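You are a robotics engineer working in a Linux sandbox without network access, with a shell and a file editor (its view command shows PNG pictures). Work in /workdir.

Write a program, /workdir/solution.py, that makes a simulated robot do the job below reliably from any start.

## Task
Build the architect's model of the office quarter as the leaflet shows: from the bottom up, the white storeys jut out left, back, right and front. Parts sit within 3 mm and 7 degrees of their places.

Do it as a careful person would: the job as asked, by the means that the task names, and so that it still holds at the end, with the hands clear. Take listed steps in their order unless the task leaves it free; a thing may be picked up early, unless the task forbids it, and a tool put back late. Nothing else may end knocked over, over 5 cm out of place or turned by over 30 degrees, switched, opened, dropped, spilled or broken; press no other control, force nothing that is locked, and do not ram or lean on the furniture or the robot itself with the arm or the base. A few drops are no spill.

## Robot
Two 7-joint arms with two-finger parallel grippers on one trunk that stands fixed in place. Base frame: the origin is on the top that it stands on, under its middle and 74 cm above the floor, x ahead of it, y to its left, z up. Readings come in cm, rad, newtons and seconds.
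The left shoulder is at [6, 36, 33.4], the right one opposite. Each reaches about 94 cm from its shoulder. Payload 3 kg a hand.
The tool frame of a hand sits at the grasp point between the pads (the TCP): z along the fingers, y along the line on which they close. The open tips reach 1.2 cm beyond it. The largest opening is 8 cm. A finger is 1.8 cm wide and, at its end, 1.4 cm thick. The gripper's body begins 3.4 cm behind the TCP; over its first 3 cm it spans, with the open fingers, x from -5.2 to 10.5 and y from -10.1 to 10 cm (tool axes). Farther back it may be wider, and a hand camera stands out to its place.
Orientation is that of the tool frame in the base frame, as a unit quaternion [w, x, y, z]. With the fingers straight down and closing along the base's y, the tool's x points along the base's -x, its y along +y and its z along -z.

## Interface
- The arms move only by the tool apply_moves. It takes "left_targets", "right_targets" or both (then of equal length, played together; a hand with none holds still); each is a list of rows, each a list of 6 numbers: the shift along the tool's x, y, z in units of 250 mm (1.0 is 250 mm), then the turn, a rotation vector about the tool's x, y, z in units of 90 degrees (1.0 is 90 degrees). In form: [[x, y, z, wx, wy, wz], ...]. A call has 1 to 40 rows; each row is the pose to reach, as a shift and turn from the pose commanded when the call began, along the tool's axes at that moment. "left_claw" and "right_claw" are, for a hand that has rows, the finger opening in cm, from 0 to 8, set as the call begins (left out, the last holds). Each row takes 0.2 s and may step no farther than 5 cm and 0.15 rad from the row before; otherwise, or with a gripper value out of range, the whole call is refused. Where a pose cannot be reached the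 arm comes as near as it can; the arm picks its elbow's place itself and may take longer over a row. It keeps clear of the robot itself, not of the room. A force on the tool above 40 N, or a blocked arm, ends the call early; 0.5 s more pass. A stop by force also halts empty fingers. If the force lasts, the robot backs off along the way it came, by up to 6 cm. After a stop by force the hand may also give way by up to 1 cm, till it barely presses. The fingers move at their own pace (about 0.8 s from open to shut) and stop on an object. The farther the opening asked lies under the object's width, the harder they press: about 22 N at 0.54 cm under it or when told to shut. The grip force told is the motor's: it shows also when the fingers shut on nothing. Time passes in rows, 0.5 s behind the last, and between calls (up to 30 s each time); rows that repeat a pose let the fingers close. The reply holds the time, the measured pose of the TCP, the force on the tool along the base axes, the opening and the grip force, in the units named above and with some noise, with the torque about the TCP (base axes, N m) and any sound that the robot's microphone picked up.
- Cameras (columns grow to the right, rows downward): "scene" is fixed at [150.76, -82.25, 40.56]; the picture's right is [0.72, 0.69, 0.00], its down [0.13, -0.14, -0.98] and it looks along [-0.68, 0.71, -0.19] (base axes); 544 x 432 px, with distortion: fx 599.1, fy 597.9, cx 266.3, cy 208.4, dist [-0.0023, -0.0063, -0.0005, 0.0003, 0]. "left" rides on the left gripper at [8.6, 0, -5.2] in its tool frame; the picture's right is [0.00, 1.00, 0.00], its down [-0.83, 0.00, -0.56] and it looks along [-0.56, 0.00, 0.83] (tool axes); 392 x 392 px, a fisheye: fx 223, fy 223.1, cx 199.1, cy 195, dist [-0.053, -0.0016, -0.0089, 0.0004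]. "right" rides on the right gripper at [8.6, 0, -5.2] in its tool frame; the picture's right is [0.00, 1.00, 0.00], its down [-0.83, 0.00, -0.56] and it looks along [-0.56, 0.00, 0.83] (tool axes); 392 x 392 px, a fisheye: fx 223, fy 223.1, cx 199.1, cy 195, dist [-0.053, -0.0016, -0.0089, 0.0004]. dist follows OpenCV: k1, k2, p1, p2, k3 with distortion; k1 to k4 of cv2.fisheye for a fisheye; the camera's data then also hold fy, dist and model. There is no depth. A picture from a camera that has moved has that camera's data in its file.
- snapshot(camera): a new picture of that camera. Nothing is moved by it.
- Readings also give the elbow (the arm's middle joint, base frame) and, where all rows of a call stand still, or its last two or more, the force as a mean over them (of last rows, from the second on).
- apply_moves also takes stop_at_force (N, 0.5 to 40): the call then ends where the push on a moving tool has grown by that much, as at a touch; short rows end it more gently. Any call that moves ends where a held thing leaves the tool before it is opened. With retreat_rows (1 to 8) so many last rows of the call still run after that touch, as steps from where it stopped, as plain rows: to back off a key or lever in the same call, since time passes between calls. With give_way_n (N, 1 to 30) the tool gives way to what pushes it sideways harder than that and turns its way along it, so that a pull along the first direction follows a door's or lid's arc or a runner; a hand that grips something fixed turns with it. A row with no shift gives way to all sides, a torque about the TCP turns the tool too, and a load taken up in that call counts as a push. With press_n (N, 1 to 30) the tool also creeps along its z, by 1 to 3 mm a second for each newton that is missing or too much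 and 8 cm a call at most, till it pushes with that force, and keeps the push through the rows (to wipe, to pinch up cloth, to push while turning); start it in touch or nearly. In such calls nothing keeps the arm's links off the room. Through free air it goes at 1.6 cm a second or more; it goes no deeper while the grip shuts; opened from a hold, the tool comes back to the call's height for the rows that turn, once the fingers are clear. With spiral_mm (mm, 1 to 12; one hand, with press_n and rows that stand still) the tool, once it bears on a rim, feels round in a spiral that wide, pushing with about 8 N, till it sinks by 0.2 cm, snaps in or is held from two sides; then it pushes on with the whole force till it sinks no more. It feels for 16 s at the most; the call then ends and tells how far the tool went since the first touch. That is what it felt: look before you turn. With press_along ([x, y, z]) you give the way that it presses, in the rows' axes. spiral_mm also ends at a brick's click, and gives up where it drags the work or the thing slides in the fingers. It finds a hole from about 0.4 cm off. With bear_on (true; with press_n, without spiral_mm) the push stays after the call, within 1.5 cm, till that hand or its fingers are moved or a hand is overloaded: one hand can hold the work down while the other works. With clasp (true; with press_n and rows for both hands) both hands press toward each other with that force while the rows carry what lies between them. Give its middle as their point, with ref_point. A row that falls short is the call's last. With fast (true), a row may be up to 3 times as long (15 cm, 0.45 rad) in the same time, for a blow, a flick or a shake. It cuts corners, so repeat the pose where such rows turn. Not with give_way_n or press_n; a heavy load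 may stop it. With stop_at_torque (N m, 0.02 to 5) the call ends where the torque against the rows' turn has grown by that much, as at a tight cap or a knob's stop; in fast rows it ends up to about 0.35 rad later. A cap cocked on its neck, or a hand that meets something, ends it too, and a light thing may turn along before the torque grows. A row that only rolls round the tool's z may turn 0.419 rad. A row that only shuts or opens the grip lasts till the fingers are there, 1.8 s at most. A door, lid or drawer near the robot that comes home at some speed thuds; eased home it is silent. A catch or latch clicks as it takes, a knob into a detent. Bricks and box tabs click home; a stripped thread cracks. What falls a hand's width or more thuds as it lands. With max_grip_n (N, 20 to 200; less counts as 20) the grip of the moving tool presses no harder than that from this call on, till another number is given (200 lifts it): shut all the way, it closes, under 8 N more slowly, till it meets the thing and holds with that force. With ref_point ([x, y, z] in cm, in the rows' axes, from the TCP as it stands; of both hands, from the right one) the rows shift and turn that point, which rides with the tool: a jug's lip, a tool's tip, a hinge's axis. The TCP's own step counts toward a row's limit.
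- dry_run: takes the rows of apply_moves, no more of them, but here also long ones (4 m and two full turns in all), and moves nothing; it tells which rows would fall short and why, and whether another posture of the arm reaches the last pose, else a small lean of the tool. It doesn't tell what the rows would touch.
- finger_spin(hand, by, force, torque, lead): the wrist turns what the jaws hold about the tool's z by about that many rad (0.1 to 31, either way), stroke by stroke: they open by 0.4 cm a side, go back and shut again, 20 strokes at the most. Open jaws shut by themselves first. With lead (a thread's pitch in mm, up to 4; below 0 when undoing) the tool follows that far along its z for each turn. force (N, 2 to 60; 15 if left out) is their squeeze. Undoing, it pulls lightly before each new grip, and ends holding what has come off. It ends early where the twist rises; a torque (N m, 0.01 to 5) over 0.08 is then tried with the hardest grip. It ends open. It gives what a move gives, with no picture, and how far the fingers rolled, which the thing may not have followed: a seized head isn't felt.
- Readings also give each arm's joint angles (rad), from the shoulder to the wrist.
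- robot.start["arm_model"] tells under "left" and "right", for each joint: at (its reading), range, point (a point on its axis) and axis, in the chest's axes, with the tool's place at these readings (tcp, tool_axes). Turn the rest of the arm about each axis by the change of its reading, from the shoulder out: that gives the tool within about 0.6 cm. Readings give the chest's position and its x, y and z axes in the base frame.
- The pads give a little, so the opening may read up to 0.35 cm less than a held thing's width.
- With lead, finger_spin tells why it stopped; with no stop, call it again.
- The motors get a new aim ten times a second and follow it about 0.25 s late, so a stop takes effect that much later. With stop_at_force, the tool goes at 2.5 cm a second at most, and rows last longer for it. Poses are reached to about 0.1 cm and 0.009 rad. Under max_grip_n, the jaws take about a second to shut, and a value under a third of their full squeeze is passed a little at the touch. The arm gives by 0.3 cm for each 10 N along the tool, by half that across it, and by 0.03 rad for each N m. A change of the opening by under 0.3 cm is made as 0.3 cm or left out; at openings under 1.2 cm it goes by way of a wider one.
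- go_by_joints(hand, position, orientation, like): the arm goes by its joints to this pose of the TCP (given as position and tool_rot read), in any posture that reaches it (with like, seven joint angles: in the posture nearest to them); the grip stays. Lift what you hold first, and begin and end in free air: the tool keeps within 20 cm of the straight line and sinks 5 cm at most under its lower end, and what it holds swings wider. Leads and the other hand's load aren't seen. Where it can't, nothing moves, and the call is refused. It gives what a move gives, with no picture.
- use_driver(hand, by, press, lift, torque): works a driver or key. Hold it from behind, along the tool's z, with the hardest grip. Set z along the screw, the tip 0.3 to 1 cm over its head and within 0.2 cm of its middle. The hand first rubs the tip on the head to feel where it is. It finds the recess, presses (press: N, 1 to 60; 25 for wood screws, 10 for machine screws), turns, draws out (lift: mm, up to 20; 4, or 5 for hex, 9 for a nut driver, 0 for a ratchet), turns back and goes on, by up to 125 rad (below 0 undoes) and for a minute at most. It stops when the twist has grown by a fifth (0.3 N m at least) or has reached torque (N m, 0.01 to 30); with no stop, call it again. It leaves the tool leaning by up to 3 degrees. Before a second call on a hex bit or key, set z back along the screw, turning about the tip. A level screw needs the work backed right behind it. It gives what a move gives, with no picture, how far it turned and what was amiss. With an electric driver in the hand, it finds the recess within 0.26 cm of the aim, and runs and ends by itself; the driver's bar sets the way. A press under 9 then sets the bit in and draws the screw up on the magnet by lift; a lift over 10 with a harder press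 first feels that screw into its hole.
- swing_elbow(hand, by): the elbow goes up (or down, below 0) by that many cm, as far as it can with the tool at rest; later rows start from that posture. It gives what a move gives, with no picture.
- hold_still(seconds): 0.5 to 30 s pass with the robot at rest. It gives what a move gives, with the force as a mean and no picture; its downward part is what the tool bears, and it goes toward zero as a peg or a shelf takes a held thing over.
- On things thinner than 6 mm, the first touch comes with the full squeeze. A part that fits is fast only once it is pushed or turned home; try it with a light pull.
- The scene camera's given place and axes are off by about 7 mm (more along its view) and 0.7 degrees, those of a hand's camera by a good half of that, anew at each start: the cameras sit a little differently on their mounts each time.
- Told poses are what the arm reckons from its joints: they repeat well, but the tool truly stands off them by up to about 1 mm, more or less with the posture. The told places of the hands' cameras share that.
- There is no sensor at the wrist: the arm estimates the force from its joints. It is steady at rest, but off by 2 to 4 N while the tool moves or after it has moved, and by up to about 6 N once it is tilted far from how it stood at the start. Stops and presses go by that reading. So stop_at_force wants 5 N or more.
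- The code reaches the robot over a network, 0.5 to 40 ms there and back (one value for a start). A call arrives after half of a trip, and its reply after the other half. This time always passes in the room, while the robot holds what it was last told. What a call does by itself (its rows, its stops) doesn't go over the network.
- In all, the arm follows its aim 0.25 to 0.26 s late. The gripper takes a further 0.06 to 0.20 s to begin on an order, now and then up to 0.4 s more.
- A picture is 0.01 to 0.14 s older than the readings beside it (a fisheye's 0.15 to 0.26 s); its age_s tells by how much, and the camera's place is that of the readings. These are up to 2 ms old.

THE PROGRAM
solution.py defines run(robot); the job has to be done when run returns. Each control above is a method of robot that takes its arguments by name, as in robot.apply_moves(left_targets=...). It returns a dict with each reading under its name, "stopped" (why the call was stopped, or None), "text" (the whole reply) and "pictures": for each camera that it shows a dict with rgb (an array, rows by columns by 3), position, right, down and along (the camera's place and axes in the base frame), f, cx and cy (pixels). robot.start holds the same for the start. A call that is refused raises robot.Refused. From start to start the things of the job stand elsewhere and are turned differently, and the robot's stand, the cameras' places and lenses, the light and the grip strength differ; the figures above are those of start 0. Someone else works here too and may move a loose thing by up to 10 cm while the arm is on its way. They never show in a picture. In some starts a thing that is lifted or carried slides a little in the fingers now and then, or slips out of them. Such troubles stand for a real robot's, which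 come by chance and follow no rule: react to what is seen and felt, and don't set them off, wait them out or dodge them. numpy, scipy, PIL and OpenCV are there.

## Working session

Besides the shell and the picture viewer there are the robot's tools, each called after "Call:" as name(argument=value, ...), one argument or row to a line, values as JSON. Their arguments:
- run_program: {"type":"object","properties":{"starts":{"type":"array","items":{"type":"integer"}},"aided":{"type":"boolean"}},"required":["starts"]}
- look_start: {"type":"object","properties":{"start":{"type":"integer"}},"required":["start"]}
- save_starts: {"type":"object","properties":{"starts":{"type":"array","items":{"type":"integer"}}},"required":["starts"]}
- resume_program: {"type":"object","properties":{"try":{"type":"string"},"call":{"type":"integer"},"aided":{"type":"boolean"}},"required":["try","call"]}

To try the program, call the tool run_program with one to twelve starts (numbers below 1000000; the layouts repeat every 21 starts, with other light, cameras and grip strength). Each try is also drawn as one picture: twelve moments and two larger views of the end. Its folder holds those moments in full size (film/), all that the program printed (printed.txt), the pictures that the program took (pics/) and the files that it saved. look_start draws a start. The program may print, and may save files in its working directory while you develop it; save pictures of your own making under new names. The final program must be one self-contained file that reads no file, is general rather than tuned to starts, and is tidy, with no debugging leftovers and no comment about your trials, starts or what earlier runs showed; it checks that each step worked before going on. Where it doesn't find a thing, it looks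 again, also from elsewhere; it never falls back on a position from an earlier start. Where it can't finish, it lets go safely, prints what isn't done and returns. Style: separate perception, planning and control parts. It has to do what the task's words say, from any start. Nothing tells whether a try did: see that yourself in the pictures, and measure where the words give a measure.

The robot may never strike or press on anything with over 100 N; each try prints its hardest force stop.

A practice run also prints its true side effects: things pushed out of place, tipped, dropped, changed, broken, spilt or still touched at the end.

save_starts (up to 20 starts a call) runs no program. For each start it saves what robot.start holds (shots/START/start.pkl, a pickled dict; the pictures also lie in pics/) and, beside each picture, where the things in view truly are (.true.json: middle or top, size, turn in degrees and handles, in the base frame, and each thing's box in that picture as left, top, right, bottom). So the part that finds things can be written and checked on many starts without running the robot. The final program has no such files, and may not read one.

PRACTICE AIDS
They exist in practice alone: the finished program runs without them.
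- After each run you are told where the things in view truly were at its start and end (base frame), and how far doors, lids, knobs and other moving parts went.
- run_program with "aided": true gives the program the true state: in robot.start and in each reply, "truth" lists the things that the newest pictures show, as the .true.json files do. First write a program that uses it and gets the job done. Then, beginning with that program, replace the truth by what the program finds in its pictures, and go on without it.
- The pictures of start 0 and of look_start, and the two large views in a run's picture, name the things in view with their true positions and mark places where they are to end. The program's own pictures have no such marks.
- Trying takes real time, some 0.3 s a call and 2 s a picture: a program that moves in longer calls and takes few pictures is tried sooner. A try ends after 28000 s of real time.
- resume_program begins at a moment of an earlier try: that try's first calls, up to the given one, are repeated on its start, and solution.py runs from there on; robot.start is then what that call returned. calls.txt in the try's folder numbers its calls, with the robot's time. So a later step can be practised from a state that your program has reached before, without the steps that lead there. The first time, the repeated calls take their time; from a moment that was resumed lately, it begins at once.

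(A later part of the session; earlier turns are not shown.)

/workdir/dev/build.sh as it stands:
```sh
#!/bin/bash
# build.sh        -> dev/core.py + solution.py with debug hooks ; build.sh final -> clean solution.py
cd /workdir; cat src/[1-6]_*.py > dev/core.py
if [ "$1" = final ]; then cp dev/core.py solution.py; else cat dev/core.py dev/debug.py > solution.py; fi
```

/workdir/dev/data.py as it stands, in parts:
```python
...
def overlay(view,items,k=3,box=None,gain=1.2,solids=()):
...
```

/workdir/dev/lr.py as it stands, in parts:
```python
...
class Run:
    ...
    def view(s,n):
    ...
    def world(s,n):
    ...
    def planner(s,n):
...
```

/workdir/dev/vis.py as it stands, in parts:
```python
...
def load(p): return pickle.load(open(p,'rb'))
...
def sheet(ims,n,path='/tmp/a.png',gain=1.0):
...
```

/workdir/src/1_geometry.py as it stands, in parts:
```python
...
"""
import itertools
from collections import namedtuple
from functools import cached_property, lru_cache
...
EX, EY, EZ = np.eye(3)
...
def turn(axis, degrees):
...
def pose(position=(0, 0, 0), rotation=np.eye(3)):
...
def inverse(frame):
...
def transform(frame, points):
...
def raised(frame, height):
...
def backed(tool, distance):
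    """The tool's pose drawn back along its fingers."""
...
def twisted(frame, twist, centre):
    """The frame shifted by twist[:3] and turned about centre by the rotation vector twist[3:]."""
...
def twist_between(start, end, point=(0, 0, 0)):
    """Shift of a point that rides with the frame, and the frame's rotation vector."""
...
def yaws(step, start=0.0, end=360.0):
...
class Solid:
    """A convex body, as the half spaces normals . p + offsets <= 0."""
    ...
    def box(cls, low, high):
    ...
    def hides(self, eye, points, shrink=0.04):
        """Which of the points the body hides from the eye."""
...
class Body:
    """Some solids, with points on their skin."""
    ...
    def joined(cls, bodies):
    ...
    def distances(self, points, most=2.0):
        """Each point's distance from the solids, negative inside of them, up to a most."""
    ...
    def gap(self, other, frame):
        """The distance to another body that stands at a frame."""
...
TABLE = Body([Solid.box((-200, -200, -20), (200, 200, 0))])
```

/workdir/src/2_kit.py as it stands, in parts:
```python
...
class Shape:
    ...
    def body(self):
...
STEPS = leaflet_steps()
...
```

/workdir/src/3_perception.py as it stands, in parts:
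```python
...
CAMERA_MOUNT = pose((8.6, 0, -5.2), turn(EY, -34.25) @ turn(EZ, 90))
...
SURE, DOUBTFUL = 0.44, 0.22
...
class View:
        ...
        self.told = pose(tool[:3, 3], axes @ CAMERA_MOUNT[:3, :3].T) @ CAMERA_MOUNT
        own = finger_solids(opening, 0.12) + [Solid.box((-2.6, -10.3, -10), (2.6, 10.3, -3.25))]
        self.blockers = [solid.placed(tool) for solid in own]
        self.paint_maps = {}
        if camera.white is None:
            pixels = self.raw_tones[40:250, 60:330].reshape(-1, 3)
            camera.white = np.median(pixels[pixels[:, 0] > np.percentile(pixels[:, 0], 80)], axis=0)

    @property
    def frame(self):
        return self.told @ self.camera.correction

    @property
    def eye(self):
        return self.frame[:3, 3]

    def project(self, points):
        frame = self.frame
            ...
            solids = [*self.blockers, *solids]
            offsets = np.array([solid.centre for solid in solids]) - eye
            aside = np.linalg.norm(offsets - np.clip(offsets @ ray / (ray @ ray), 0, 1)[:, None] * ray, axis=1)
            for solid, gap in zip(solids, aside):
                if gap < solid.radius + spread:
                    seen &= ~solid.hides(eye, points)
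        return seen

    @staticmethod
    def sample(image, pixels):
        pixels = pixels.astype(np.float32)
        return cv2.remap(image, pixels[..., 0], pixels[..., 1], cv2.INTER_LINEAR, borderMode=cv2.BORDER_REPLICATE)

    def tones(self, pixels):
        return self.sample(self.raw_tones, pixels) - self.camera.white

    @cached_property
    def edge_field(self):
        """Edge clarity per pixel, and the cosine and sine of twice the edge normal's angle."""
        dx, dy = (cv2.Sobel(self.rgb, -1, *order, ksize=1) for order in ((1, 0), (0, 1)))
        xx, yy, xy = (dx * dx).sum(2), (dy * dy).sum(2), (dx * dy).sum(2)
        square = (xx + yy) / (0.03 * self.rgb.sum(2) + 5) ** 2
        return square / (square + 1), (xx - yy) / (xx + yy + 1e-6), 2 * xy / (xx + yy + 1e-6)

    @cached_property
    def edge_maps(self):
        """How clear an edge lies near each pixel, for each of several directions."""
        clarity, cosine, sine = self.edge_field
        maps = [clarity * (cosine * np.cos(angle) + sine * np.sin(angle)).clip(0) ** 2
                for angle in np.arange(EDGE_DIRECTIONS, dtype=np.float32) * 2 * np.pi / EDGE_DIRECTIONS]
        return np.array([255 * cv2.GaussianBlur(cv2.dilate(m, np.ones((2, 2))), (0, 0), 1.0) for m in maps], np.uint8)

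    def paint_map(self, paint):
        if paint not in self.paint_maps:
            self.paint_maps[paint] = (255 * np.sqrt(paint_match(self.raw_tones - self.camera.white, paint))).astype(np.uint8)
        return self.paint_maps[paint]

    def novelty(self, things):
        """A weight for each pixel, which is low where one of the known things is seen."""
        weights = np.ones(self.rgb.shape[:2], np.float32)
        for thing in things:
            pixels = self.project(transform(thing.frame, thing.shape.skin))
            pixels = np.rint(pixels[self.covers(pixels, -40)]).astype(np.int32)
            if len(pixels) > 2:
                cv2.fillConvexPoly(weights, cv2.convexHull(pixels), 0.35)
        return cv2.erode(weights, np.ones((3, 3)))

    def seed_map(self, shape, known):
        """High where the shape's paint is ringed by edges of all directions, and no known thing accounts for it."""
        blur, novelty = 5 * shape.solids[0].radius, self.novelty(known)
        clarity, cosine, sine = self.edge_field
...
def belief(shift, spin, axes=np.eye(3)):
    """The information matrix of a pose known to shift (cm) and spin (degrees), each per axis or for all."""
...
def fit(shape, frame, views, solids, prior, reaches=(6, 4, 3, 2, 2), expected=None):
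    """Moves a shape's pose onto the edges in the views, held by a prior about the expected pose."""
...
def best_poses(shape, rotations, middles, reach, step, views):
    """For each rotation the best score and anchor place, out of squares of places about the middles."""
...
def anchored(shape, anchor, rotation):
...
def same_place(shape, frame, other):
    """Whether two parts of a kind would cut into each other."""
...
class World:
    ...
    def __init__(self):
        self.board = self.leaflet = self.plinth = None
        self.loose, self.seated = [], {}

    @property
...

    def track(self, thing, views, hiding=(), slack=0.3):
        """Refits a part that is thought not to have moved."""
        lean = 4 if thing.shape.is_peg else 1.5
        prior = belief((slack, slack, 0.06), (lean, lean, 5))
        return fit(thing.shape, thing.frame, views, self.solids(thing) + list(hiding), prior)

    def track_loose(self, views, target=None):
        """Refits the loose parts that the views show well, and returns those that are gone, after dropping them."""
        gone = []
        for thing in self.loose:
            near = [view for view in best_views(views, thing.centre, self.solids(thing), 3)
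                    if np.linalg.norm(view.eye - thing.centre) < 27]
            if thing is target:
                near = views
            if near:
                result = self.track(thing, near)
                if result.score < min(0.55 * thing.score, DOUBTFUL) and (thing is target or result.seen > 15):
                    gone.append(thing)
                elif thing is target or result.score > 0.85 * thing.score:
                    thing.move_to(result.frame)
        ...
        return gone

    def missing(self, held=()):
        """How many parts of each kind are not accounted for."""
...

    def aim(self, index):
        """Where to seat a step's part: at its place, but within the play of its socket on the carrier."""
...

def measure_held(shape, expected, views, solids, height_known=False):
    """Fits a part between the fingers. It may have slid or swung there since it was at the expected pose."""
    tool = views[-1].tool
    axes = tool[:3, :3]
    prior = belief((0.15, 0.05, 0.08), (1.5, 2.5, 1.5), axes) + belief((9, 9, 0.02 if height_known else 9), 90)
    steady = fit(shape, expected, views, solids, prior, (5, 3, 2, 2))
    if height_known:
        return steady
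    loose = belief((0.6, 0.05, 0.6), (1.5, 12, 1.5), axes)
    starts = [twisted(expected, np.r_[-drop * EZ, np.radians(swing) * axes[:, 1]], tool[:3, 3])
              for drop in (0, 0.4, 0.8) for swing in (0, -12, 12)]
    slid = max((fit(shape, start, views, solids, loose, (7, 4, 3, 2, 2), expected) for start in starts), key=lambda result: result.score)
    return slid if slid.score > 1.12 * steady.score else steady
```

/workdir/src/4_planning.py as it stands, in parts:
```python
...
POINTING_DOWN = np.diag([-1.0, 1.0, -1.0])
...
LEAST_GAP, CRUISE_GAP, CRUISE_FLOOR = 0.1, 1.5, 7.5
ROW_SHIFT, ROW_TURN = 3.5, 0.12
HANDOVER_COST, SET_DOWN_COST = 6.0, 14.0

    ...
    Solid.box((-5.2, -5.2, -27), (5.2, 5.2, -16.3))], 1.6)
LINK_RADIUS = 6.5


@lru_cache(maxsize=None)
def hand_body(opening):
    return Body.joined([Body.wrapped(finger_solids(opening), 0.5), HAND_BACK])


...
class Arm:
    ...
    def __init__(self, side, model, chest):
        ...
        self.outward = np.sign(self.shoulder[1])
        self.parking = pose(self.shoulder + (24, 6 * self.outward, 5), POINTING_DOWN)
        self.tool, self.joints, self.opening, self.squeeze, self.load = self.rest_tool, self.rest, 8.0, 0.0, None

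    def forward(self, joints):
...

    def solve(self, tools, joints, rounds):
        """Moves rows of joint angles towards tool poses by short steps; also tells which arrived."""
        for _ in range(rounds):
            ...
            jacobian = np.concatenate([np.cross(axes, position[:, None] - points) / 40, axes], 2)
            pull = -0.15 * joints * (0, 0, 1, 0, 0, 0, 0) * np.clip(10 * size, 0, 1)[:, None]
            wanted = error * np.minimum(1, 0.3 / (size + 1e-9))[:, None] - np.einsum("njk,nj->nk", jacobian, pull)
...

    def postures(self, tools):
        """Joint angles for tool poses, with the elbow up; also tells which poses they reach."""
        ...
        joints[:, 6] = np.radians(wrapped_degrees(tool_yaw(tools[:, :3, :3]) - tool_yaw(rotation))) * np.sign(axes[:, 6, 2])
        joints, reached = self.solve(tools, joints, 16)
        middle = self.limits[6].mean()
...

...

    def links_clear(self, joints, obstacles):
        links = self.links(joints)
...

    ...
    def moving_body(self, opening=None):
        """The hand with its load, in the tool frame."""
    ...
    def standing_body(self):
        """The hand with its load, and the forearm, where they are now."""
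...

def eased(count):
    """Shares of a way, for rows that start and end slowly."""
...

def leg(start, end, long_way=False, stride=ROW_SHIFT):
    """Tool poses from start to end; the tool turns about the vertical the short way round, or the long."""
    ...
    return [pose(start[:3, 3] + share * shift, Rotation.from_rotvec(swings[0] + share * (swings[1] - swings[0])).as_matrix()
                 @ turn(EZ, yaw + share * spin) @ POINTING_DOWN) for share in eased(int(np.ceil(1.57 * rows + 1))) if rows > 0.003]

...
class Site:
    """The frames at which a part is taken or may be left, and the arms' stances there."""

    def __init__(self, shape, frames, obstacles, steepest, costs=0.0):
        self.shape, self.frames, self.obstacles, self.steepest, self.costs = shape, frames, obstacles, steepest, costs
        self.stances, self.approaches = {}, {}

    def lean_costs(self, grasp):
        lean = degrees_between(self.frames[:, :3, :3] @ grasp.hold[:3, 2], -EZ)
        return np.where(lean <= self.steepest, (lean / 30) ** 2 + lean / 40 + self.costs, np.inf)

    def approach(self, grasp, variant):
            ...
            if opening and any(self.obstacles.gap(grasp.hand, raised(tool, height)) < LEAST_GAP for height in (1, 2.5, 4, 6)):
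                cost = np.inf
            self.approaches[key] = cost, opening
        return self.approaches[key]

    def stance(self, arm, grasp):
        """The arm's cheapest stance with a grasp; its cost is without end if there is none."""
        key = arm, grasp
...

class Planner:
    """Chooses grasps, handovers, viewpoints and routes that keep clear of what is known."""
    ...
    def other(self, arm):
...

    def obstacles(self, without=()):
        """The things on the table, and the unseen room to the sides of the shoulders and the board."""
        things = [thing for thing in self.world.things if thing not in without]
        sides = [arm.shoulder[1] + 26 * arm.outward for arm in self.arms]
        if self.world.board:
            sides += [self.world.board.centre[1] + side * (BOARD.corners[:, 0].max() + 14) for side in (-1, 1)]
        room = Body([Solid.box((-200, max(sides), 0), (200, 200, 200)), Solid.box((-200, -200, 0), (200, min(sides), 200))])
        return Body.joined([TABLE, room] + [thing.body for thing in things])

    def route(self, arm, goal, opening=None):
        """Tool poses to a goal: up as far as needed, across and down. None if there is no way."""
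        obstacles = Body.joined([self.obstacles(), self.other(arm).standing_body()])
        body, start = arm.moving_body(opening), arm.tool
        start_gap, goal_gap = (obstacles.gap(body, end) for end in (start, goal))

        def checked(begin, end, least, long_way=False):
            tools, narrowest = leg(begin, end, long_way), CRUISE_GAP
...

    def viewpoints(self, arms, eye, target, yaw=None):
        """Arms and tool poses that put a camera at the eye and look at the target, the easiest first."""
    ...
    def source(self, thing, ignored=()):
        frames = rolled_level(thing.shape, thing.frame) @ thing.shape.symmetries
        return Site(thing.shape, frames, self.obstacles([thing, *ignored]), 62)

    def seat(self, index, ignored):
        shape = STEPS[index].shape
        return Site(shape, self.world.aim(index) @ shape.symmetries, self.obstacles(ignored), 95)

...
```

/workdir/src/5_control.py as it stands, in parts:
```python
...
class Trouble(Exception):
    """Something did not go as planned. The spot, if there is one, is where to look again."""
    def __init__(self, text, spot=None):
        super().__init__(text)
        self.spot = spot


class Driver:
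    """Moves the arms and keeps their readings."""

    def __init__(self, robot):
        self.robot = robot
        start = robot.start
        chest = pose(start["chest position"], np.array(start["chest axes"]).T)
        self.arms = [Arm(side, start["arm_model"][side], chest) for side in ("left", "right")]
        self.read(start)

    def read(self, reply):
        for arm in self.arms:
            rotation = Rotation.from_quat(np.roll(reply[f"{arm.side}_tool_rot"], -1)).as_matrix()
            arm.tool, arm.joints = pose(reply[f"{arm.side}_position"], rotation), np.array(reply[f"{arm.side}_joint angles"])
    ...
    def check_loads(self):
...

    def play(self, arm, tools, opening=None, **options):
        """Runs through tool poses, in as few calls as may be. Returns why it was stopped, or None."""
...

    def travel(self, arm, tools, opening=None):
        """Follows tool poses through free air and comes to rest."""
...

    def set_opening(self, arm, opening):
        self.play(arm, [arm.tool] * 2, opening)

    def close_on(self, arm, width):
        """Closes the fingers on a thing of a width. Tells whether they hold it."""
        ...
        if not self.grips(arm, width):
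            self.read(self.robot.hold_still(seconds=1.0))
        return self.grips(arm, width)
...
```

```bash
cd /workdir && python3 - <<'E'
p='src/4_planning.py'; s=open(p).read()
def rep(a,b):
    global s
    assert s.count(a)==1,(s.count(a),a); s=s.replace(a,b)
def between(a,b,new):
    global s
    i=s.index(a); j=s.index(b,i); s=s[:i]+new+s[j:]
rep("ROW_SHIFT, ROW_TURN = 3.5, 0.12\n","ROW_SHIFT, ROW_TURN = 4.5, 0.135\n")
rep("LINK_RADIUS = 6.5\n",'''LINK_RADIUS = 6.5

# The arms keep out of the room that the cameras do not survey, and off the side where the other one is parked.
UNSEEN = Body([Solid.box((-200, 64, 0), (200, 200, 200)), Solid.box((-200, -200, 0), (200, -64, 200)),
               Solid.box((-200, -200, 0), (-11, 200, 200))])
CROSS_REACH = 26.0
''')
rep("self.parking = pose(self.shoulder + (24, 6 * self.outward, 5), POINTING_DOWN)",
    "self.parking = pose(self.shoulder + (44, 8 * self.outward, -3), turn(EZ, -90 * self.outward) @ POINTING_DOWN)")
rep("        self.tool, self.joints, self.opening, self.squeeze, self.load = self.rest_tool, self.rest, 8.0, 0.0, None\n",
    "        self.tool = self.commanded = self.rest_tool\n        self.joints, self.opening, self.squeeze, self.load = self.rest, 8.0, 0.0, None\n")
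rep('''    def solve(self, tools, joints, rounds):
        """Moves rows of joint angles towards tool poses by short steps; also tells which arrived."""''',
'''    def solve(self, tools, joints, rounds, raising=0.0):
        """Moves rows of joint angles towards tool poses, raising the elbow at a rate; also tells which arrived."""''')
rep("pull = -0.15 * joints","pull = -raising * joints")
rep("self.solve(tools, joints, 16)","self.solve(tools, joints, 16, 0.15)")
between("    def links_clear","    @property\n    def load_frame",'''    @staticmethod
    def links_clear(links, obstacles):
        return obstacles.distances(links.reshape(-1, 3), LINK_RADIUS).reshape(len(links), -1).min(1) >= LINK_RADIUS

    def strain(self, tools, obstacles):
        """A cost for each tool pose, without end where the arm cannot take it."""
        joints, reached = self.postures(tools)
        slack, links = self.slack(joints), self.links(joints)
        cost = 4 * (1 - slack / 0.7).clip(0) ** 2 + (1 - joints[:, 5] / 0.3).clip(0) + 0.3 * joints[:, 4] ** 2
        cost += (np.linalg.norm(tools[:, :2, 3] - self.shoulder[:2], axis=1) / 80) ** 2 + 0.03 * joints[:, 6] ** 2
        crossing = np.maximum(-self.outward * tools[:, 1, 3], -self.outward * links[:, -1, 1]) > CROSS_REACH
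        return np.where(reached & (slack > 0.15) & ~crossing & self.links_clear(links, obstacles), cost, np.inf)

    def can_follow(self, tools, obstacles):
        """Whether the arm gets through the tool poses from its present posture, no nearer to limits than it is now."""
        joints = [self.joints[None]]
        least = min(0.03, self.slack(joints[0])[0] - 0.02)
        for tool in tools:
            step, reached = self.solve(tool[None], joints[-1], 5)
            if not reached[0] or self.slack(step)[0] < least:
                return False
            joints.append(step)
        gaps = obstacles.distances(self.links(np.vstack(joints)).reshape(-1, 3), LINK_RADIUS).reshape(len(joints), -1)
        return gaps.min() >= gaps[0].min() - 0.5

    @property
    def sag(self):
        """How far the elbow has wandered round from its highest place, as an angle of the upper arm."""
        return abs(self.joints[2] - self.postures(self.tool[None])[0][0, 2])

    @property
    def is_parked(self):
        return np.linalg.norm(twist_between(self.tool, self.parking) * (1, 1, 1, 10, 10, 10)) < 2

''')
between("def eased(count)","def leg(",'''def eased(rows):
    """Shares of a way that takes so many rows at full speed, with slower rows at both ends."""
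    for count in itertools.count(1):
        steps = np.minimum(0.3 * np.minimum(np.arange(count) + 1, count - np.arange(count)), 1)
        if steps.sum() >= rows:
            return np.cumsum(steps) / steps.sum()


''')
rep("for share in eased(int(np.ceil(1.57 * rows + 1))) if rows > 0.003]","for share in eased(rows) if rows > 0.003]")
rep('''    """The frames at which a part is taken or may be left, and the arms' stances there."""

    def __init__(self, shape, frames, obstacles, steepest, costs=0.0):
        self.shape, self.frames, self.obstacles, self.steepest, self.costs = shape, frames, obstacles, steepest, costs
        self.stances, self.approaches = {}, {}
''','''    """The frames at which a part is taken or may be left, and the arms' stances there.

    The tool leans no more than the steepest angle, and its camera should have the focus in sight.
    """

    def __init__(self, shape, frames, obstacles, steepest, costs=0.0, focus=None):
        self.shape, self.frames, self.obstacles, self.steepest, self.costs = shape, frames, obstacles, steepest, costs
        self.focus, self.stances, self.approaches = focus, {}, {}
''')
rep('''                cost = np.inf
            self.approaches[key] = cost, opening
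''','''                cost = np.inf
            if cost < np.inf and self.focus is not None:
                eye = transform(raised(tool, 2.0), CAMERA_MOUNT[:3, 3])
                cost += 3.0 * any(solid.hides(eye, self.focus[None])[0] for solid in self.obstacles.solids)
            self.approaches[key] = cost, opening
''')
between("    def obstacles(self","    def viewpoints",'''    def obstacles(self, without=()):
        return Body.joined([TABLE, UNSEEN] + [thing.body for thing in self.world.things if thing not in without])

    def route(self, arm, goal, opening=None):
        """Tool poses to a goal, or None if there is no way. At either end the hand may first draw back."""
        way = Way(arm.moving_body(opening), Body.joined([self.obstacles(), self.other(arm).standing_body()]))
        for out, back in ((0, 0), (6, 0), (0, 6), (6, 6), (12, 12)):
            start, end = backed(arm.tool, out), backed(goal, back)
            leaving, arriving = way.near(arm.tool, start, arm.tool), way.near(end, goal, goal)
            if leaving is not None and arriving is not None:
                for tools in itertools.islice(way.over(start, end), 8):
                    if arm.can_follow(leaving + tools + arriving + [goal], way.obstacles):
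                        return leaving + tools + arriving
        return None

''')
rep("class Planner:",'''class Way:
    """Finds paths for a moving body among obstacles."""

    def __init__(self, body, obstacles):
        self.body, self.obstacles = body, obstacles

    def straight(self, start, end, least, long_way=False):
        """Tool poses that keep the least gap, in shorter rows where it is narrow; else None."""
        tools, narrowest = leg(start, end, long_way), CRUISE_GAP
        for tool in tools:
            narrowest = min(narrowest, self.obstacles.gap(self.body, tool))
            if narrowest < least:
                return None
        return tools if narrowest >= CRUISE_GAP else leg(start, end, long_way, ROW_SHIFT / 3)

    def near(self, start, end, resting):
        """A straight path that comes no closer to things than the body is at a resting pose."""
        return self.straight(start, end, min(self.obstacles.gap(self.body, resting) - 0.15, LEAST_GAP))

    def over(self, start, goal):
        """Paths that go up, across and down, the lowest first."""
        twist, least = twist_between(start, goal), CRUISE_GAP
        nearby = np.linalg.norm(twist[:2]) < 3 and np.linalg.norm(twist[3:]) < 0.2
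        if nearby:
            least = np.clip(0.8 * min(self.obstacles.gap(self.body, end) for end in (start, goal)), LEAST_GAP, CRUISE_GAP)
        for height in np.arange(min(start[2, 3], goal[2, 3]), 46, 2.5):
            first, last = (raised(end, max(0, height - end[2, 3])) for end in (start, goal))
            for long_way in (False, True):
                lowest = min((self.body.skin @ tool[2, :3]).min() + tool[2, 3] for tool in [first] + leg(first, last, long_way))
                across = self.straight(first, last, least, long_way) if lowest >= CRUISE_FLOOR or nearby > long_way else None
                if across is not None:
                    up, down = self.near(start, first, start), self.near(last, goal, goal)
                    if up is None or down is None:
                        return
                    yield up + across + down


class Planner:''')
rep("return Site(thing.shape, frames, self.obstacles([thing, *ignored]), 62)","return Site(thing.shape, frames, self.obstacles([thing, *ignored]), 62, focus=thing.centre + 0.3 * EZ)")
rep('''        shape = STEPS[index].shape
        return Site(shape, self.world.aim(index) @ shape.symmetries, self.obstacles(ignored), 95)''',
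'''        step, aim = STEPS[index], self.world.aim(index)
        return Site(step.shape, aim @ step.shape.symmetries, self.obstacles(ignored), 95, focus=aim[:3, 3] + (step.depth + 0.3) * EZ)''')
open(p,'w').write(s)

p='src/5_control.py'; s=open(p).read()
rep('''        self.spot = spot

''','''        self.spot = spot


class Moved(Trouble):
    """A thing is not where it was."""


class NoWay(Trouble):
    """A hand has no clear way to its goal."""

''')
rep('''        self.read(start)

    def read(self, reply):''','''        self.read(start)
        for arm in self.arms:
            arm.commanded = arm.tool

    def read(self, reply):''')
between("    def play(self","    def travel(",'''    def command(self, name, **arguments):
        """Makes a call and takes in its readings. Returns why it was stopped, or None."""
        try:
            reply = getattr(self.robot, name)(**arguments)
        except self.robot.Refused as refusal:
            raise Trouble(f"a move was refused: {refusal}") from refusal
        self.read(reply)
        return reply["stopped"]

    def play(self, arm, tools, opening=None, **options):
        """Runs through tool poses, in as few calls as may be. Returns why it was stopped, or None.

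        Rows count from the pose last commanded, which is reckoned from both the rows and the readings.
        """
        if opening is not None:
            options[f"{arm.side}_claw"] = float(np.clip(opening, 0, 8))
        while tools:
            steps = inverse(arm.commanded) @ np.array(tools[:40])
            spins = Rotation.from_matrix(steps[:, :3, :3]).as_rotvec()
            count = np.argmax(np.r_[np.linalg.norm(spins, axis=1) > 2.6, True])
            rows = np.c_[steps[:, :3, 3] / 25, spins / (np.pi / 2)][:count].round(7)
            stopped = self.command("apply_moves", **{f"{arm.side}_targets": rows.tolist()}, **options)
            short = twist_between(arm.tool, tools[count - 1])
            if np.linalg.norm(short[:3]) > 0.8 or np.linalg.norm(short[3:]) > 0.05:
                stopped = stopped or "the arm fell short"
            arm.commanded = arm.tool if stopped else twisted(arm.tool, 0.65 * short, arm.tool[:3, 3])
            self.check_loads()
            if stopped:
                return stopped
            tools = tools[count:]
        return None

''')
between("    def set_opening(","    def close_on(",'''    def feel_round(self, arm, force):
        """Presses straight down and feels round in a spiral for a hole."""
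        self.play(arm, [arm.commanded] * 2, press_n=force, spiral_mm=4, press_along=(-EZ @ arm.tool[:3, :3]).tolist())

    def raise_elbow(self, arm):
        """Takes up the posture with the elbow on top, at the same tool pose."""
        orientation = np.roll(Rotation.from_matrix(arm.tool[:3, :3]).as_quat(), 1)
        with contextlib.suppress(Trouble):
            self.command("go_by_joints", hand=arm.side, position=arm.tool[:3, 3].tolist(), orientation=orientation.tolist(),
                         like=arm.postures(arm.tool[None])[0][0].tolist())
        arm.commanded = arm.tool
        self.check_loads()

    def set_opening(self, arm, opening):
        self.play(arm, [arm.commanded] * 2, opening)

''')
s=s.replace("self.read(self.robot.hold_still(seconds=1.0))",'self.command("hold_still", seconds=1.0)')
open(p,'w').write(s)
p='src/1_geometry.py'; s=open(p).read()
rep("import itertools\n","import contextlib\nimport itertools\n")
open(p,'w').write(s)

p='src/3_perception.py'; s=open(p).read()
rep("        self.loose, self.seated = [], {}\n","        self.loose, self.seated, self.phantoms = [], {}, []\n")
between("    def track(self","    def track_loose",'''    def track(self, thing, views, hiding=(), slack=0.3):
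        """Refits a part that is thought not to have moved, or only a little."""
        shape, solids = thing.shape, self.solids(thing) + list(hiding)
        lean = 4 if shape.is_peg else 1.5
        prior = belief((slack, slack, 0.06), (lean, lean, 5))
        result = fit(shape, thing.frame, views, solids, prior)
        if result.score < 0.7 * thing.score and result.seen > 5 and slack > 0.2:
            rotations = yaws(5, -20, 21) @ thing.frame[:3, :3]
            scores, anchors = best_poses(shape, rotations, [transform(thing.frame, shape.anchor)], 1.2, 0.15, views)
            nudged = fit(shape, anchored(shape, anchors[scores.argmax()], rotations[scores.argmax()]), views, solids, prior)
            if nudged.score > max(1.3 * result.score, 0.7 * thing.score):
                return nudged
        return result

''')
rep('''    def missing(self''','''    def forget(self, thing):
        """Drops a loose part that could not be taken. A find at the same place counts for less from now on."""
        self.loose.remove(thing)
        self.phantoms.append(thing)

    def credit(self, shape, result):
        """A find, with its score lowered for each time that no such part could be taken there."""
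        count = sum(thing.shape is shape and same_place(shape, result.frame, thing.frame) for thing in self.phantoms)
        return result._replace(score=result.score * 0.85 ** count)

    def missing(self''')
between("def measure_held","zzzz" if False else "    return slid if","")
s=s[:s.index("    return slid if")]+'''def measure_held(shape, expected, views, solids, height_known=False):
    """Fits a part between the fingers. It may have slid or swung there since it was at the expected pose."""
    tool = views[-1].tool
    axes = tool[:3, :3]
    prior = belief((0.15, 0.05, 0.08), (5, 5, 5) if shape.is_peg else (1.5, 2.5, 1.5), axes)
    best = fit(shape, expected, views, solids, prior + belief((9, 9, 0.02 if height_known else 9), 90), (5, 3, 2, 2))
    loose = belief((0.6, 0.06, 0.6), (5, 15, 5) if shape.is_peg else (1.5, 12, 1.5), axes)
    rounds = [itertools.product([0], (0, 0.4, 0.8), (0, -12, 12)),
              itertools.product((0, -0.8, 0.8, -1.6, 1.6), (0, 0.7), (0, -25, 25, -50, 50))]
    for slips in rounds:
        starts = [twisted(expected, np.r_[aside * axes[:, 0] - drop * EZ, np.radians(swing) * axes[:, 1]], tool[:3, 3])
                  for aside, drop, swing in slips]
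        slid = max((fit(shape, start, views, solids, loose, (7, 4, 3, 2, 2)) for start in starts), key=lambda result: result.score)
        if slid.score > (1.3 if height_known else 1.12) * best.score:
            best = slid
        if best.score > DOUBTFUL:
            break
    return best
'''
open(p,'w').write(s)
E
grep -n "held" runs/009_start*/log.txt | cut -c1-190 | head -40
```

```text
runs/009_start0/log.txt:51:[967 c102 p42]   held wing floor score 0.53 moved(tool) [-0.03  0.   -0.01] [-0.01 -0.41  0.15] truth d [ 0.01 -0.03 -0.03] tilt 0/0.4 dyaw 0.0
runs/009_start0/log.txt:55:[990 c106 p43]   held wing floor score 0.31 moved(tool) [ 0.08 -0.01  0.01] [-0.25 -1.72 -0.49] truth d [-0.04  0.04  0.26] tilt 0/1.7 dyaw 0.4
runs/009_start0/log.txt:70:[1126 c119 p46]   held wing floor score 0.51 moved(tool) [-0.02  0.   -0.02] [0.07 0.19 0.18] truth d [ 0.   -0.02  0.04] tilt 0/0.1 dyaw -0.2
runs/009_start0/log.txt:85:[1341 c134 p49]   held solar roof score 0.40 moved(tool) [-0.02  0.02  0.03] [0.05 0.21 0.43] truth d [-0.03 -0.07  0.07] tilt 1/0.4 dyaw -0.3
runs/009_start0/log.txt:101:[1527 c147 p52]   held round hall score 0.35 moved(tool) [-0.01  0.   -0.03] [ 0.04 -0.14  0.05] truth d [-0.02 -0.03  0.04] tilt 0/0.2 dyaw 0.0
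runs/009_start0/log.txt:130:[1848 c171 p60]   held dome score 0.33 moved(tool) [ 0.04  0.   -0.02] [-0.05 -0.11 -0.02] truth d [-0.04 -0.13  0.03] tilt 0/0.4 dyaw 0.0
runs/009_start0/log.txt:145:[2132 c186 p63]   held footbridge score 0.32 moved(tool) [-0.06 -0.   -0.02] [ 0.09 -0.34 -0.02] truth d [-0.01 -0.1   0.01] tilt 1/0.6 dyaw 0.1
runs/009_start0/log.txt:175:[2486 c212 p71]   held tree score 0.10 moved(tool) [-0.04  0.   -0.02] [0.16 0.2  0.  ] truth far
runs/009_start0/log.txt:179:[2528 c216 p72]   held tree score 0.04 moved(tool) [-0.03  0.   -0.  ] [0.02 0.18 0.  ] truth far
runs/009_start0/log.txt:183:[2562 c220 p73]   held tree score 0.04 moved(tool) [-0.03  0.   -0.  ] [-0.01  0.15  0.01] truth far
runs/009_start0/log.txt:210:[2907 c243 p77]   held tree score 0.34 moved(tool) [-0.05  0.01 -0.01] [0.21 0.29 0.01] truth d [-0.02  0.02  0.01] tilt 1/0.4 dyaw 0.0
runs/009_start0/log.txt:230:[3147 c259 p81]   held tree score 0.24 moved(tool) [-0.03  0.01 -0.01] [0.01 0.37 0.03] truth far
runs/009_start1/log.txt:50:[533 c72 p30]   held wing floor score 0.51 moved(tool) [ 0.04  0.02 -0.02] [-0.26  0.28  0.25] truth d [0.05 0.03 0.04] tilt 1/0.7 dyaw -0.2
runs/009_start1/log.txt:64:[705 c87 p33]   held wing floor score 0.46 moved(tool) [ 0.02  0.01 -0.04] [0.19 0.05 0.32] truth d [-0.03  0.02  0.09] tilt 0/0.3 dyaw -0.4
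runs/009_start1/log.txt:79:[885 c102 p36]   held solar roof score 0.44 moved(tool) [-0.08  0.02  0.06] [-0.04  0.38  0.  ] truth d [-0.02 -0.03  0.1 ] tilt 1/0.6 dyaw -0.2
runs/009_start1/log.txt:96:[1012 c115 p39]   held round hall score 0.29 moved(tool) [ 0.03  0.01 -0.04] [-0.11  0.13  0.01] truth d [-0.02  0.08  0.11] tilt 1/0.5 dyaw 0.0
runs/009_start1/log.txt:130:[1247 c138 p47]   held dome score 0.36 moved(tool) [-0.02  0.01 -0.02] [-0.06 -0.04  0.  ] truth d [-0.02  0.07  0.03] tilt 0/0.1 dyaw -0.0
runs/009_start1/log.txt:164:[1816 c171 p59]   held footbridge score 0.65 moved(tool) [ 0.07  0.02 -0.05] [0.32 0.25 0.32] truth d [ 0.03  0.02 -0.01] tilt 0/0.4 dyaw -0.5
runs/009_start1/log.txt:179:[2037 c187 p63]   held tree score 0.15 moved(tool) [-0.01  0.01 -0.01] [-0.01  0.13  0.  ] truth far
runs/009_start1/log.txt:183:[2080 c191 p64]   held tree score 0.07 moved(tool) [-0.03  0.   -0.  ] [0.05 0.18 0.  ] truth far
runs/009_start1/log.txt:187:[2115 c195 p65]   held tree score 0.06 moved(tool) [-0.04  0.   -0.  ] [-0.01  0.25  0.  ] truth far
```

```bash
cd /workdir && bash dev/build.sh && cd dev && cat > t_x.py <<'E'
from lr import *
ims=[]
for d,ns in (('009_start0',(51,59,62,70,76,80,81,82)),):
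    r=Run(d)
    for n in ns:
        W,arms,PL=r.planner(n); v=r.view(n); a=[a for a in arms if a.load][0]; sh=a.load.thing.shape
        t=time.time(); res=measure_held(sh,a.load_frame,[v],W.solids()); tw=twist_between(a.load_frame,res.frame,sh.centre); R=v.tool[:3,:3]
        print(n,sh.name,round(res.score,2),round(res.edges,2),round(res.colour,2),round(res.seen),(tw[:3]@R).round(2),(tw[3:]@R*57).round(1),'%.1fs'%(time.time()-t))
        ims.append(overlay(v,[(sh,res.frame)],3,(transform(res.frame,sh.centre),66),solids=W.solids()))
vis.sheet(ims,4)
E
OMP_NUM_THREADS=1 python3 t_x.py
```

```text
51 round hall 0.35 0.41 0.73 64 [-0.01  0.   -0.03] [ 0.  -0.1  0. ] 0.2s
59 dome 0.33 0.4 0.68 37 [ 0.04  0.   -0.02] [-0.  -0.1 -0. ] 0.1s
62 footbridge 0.32 0.4 0.66 79 [-0.06 -0.   -0.02] [ 0.1 -0.3 -0. ] 0.2s
70 tree 0.13 0.2 0.43 36 [-0.03  0.   -0.02] [0.7 0.7 0. ] 1.2s
76 tree 0.35 0.41 0.71 43 [-0.05  0.01 -0.01] [0.4 0.6 0.1] 0.2s
80 tree 0.24 0.38 0.4 25 [-0.01  0.   -0.01] [ 0.  -0.3 -0.2] 0.2s
81 tree 0.51 0.56 0.81 37 [ 0.29  0.01 -0.12] [0.8 5.  0.1] 0.2s
82 tree 0.46 0.5 0.83 42 [ 0.29  0.   -0.17] [0.4 0.7 0. ] 0.2s
```

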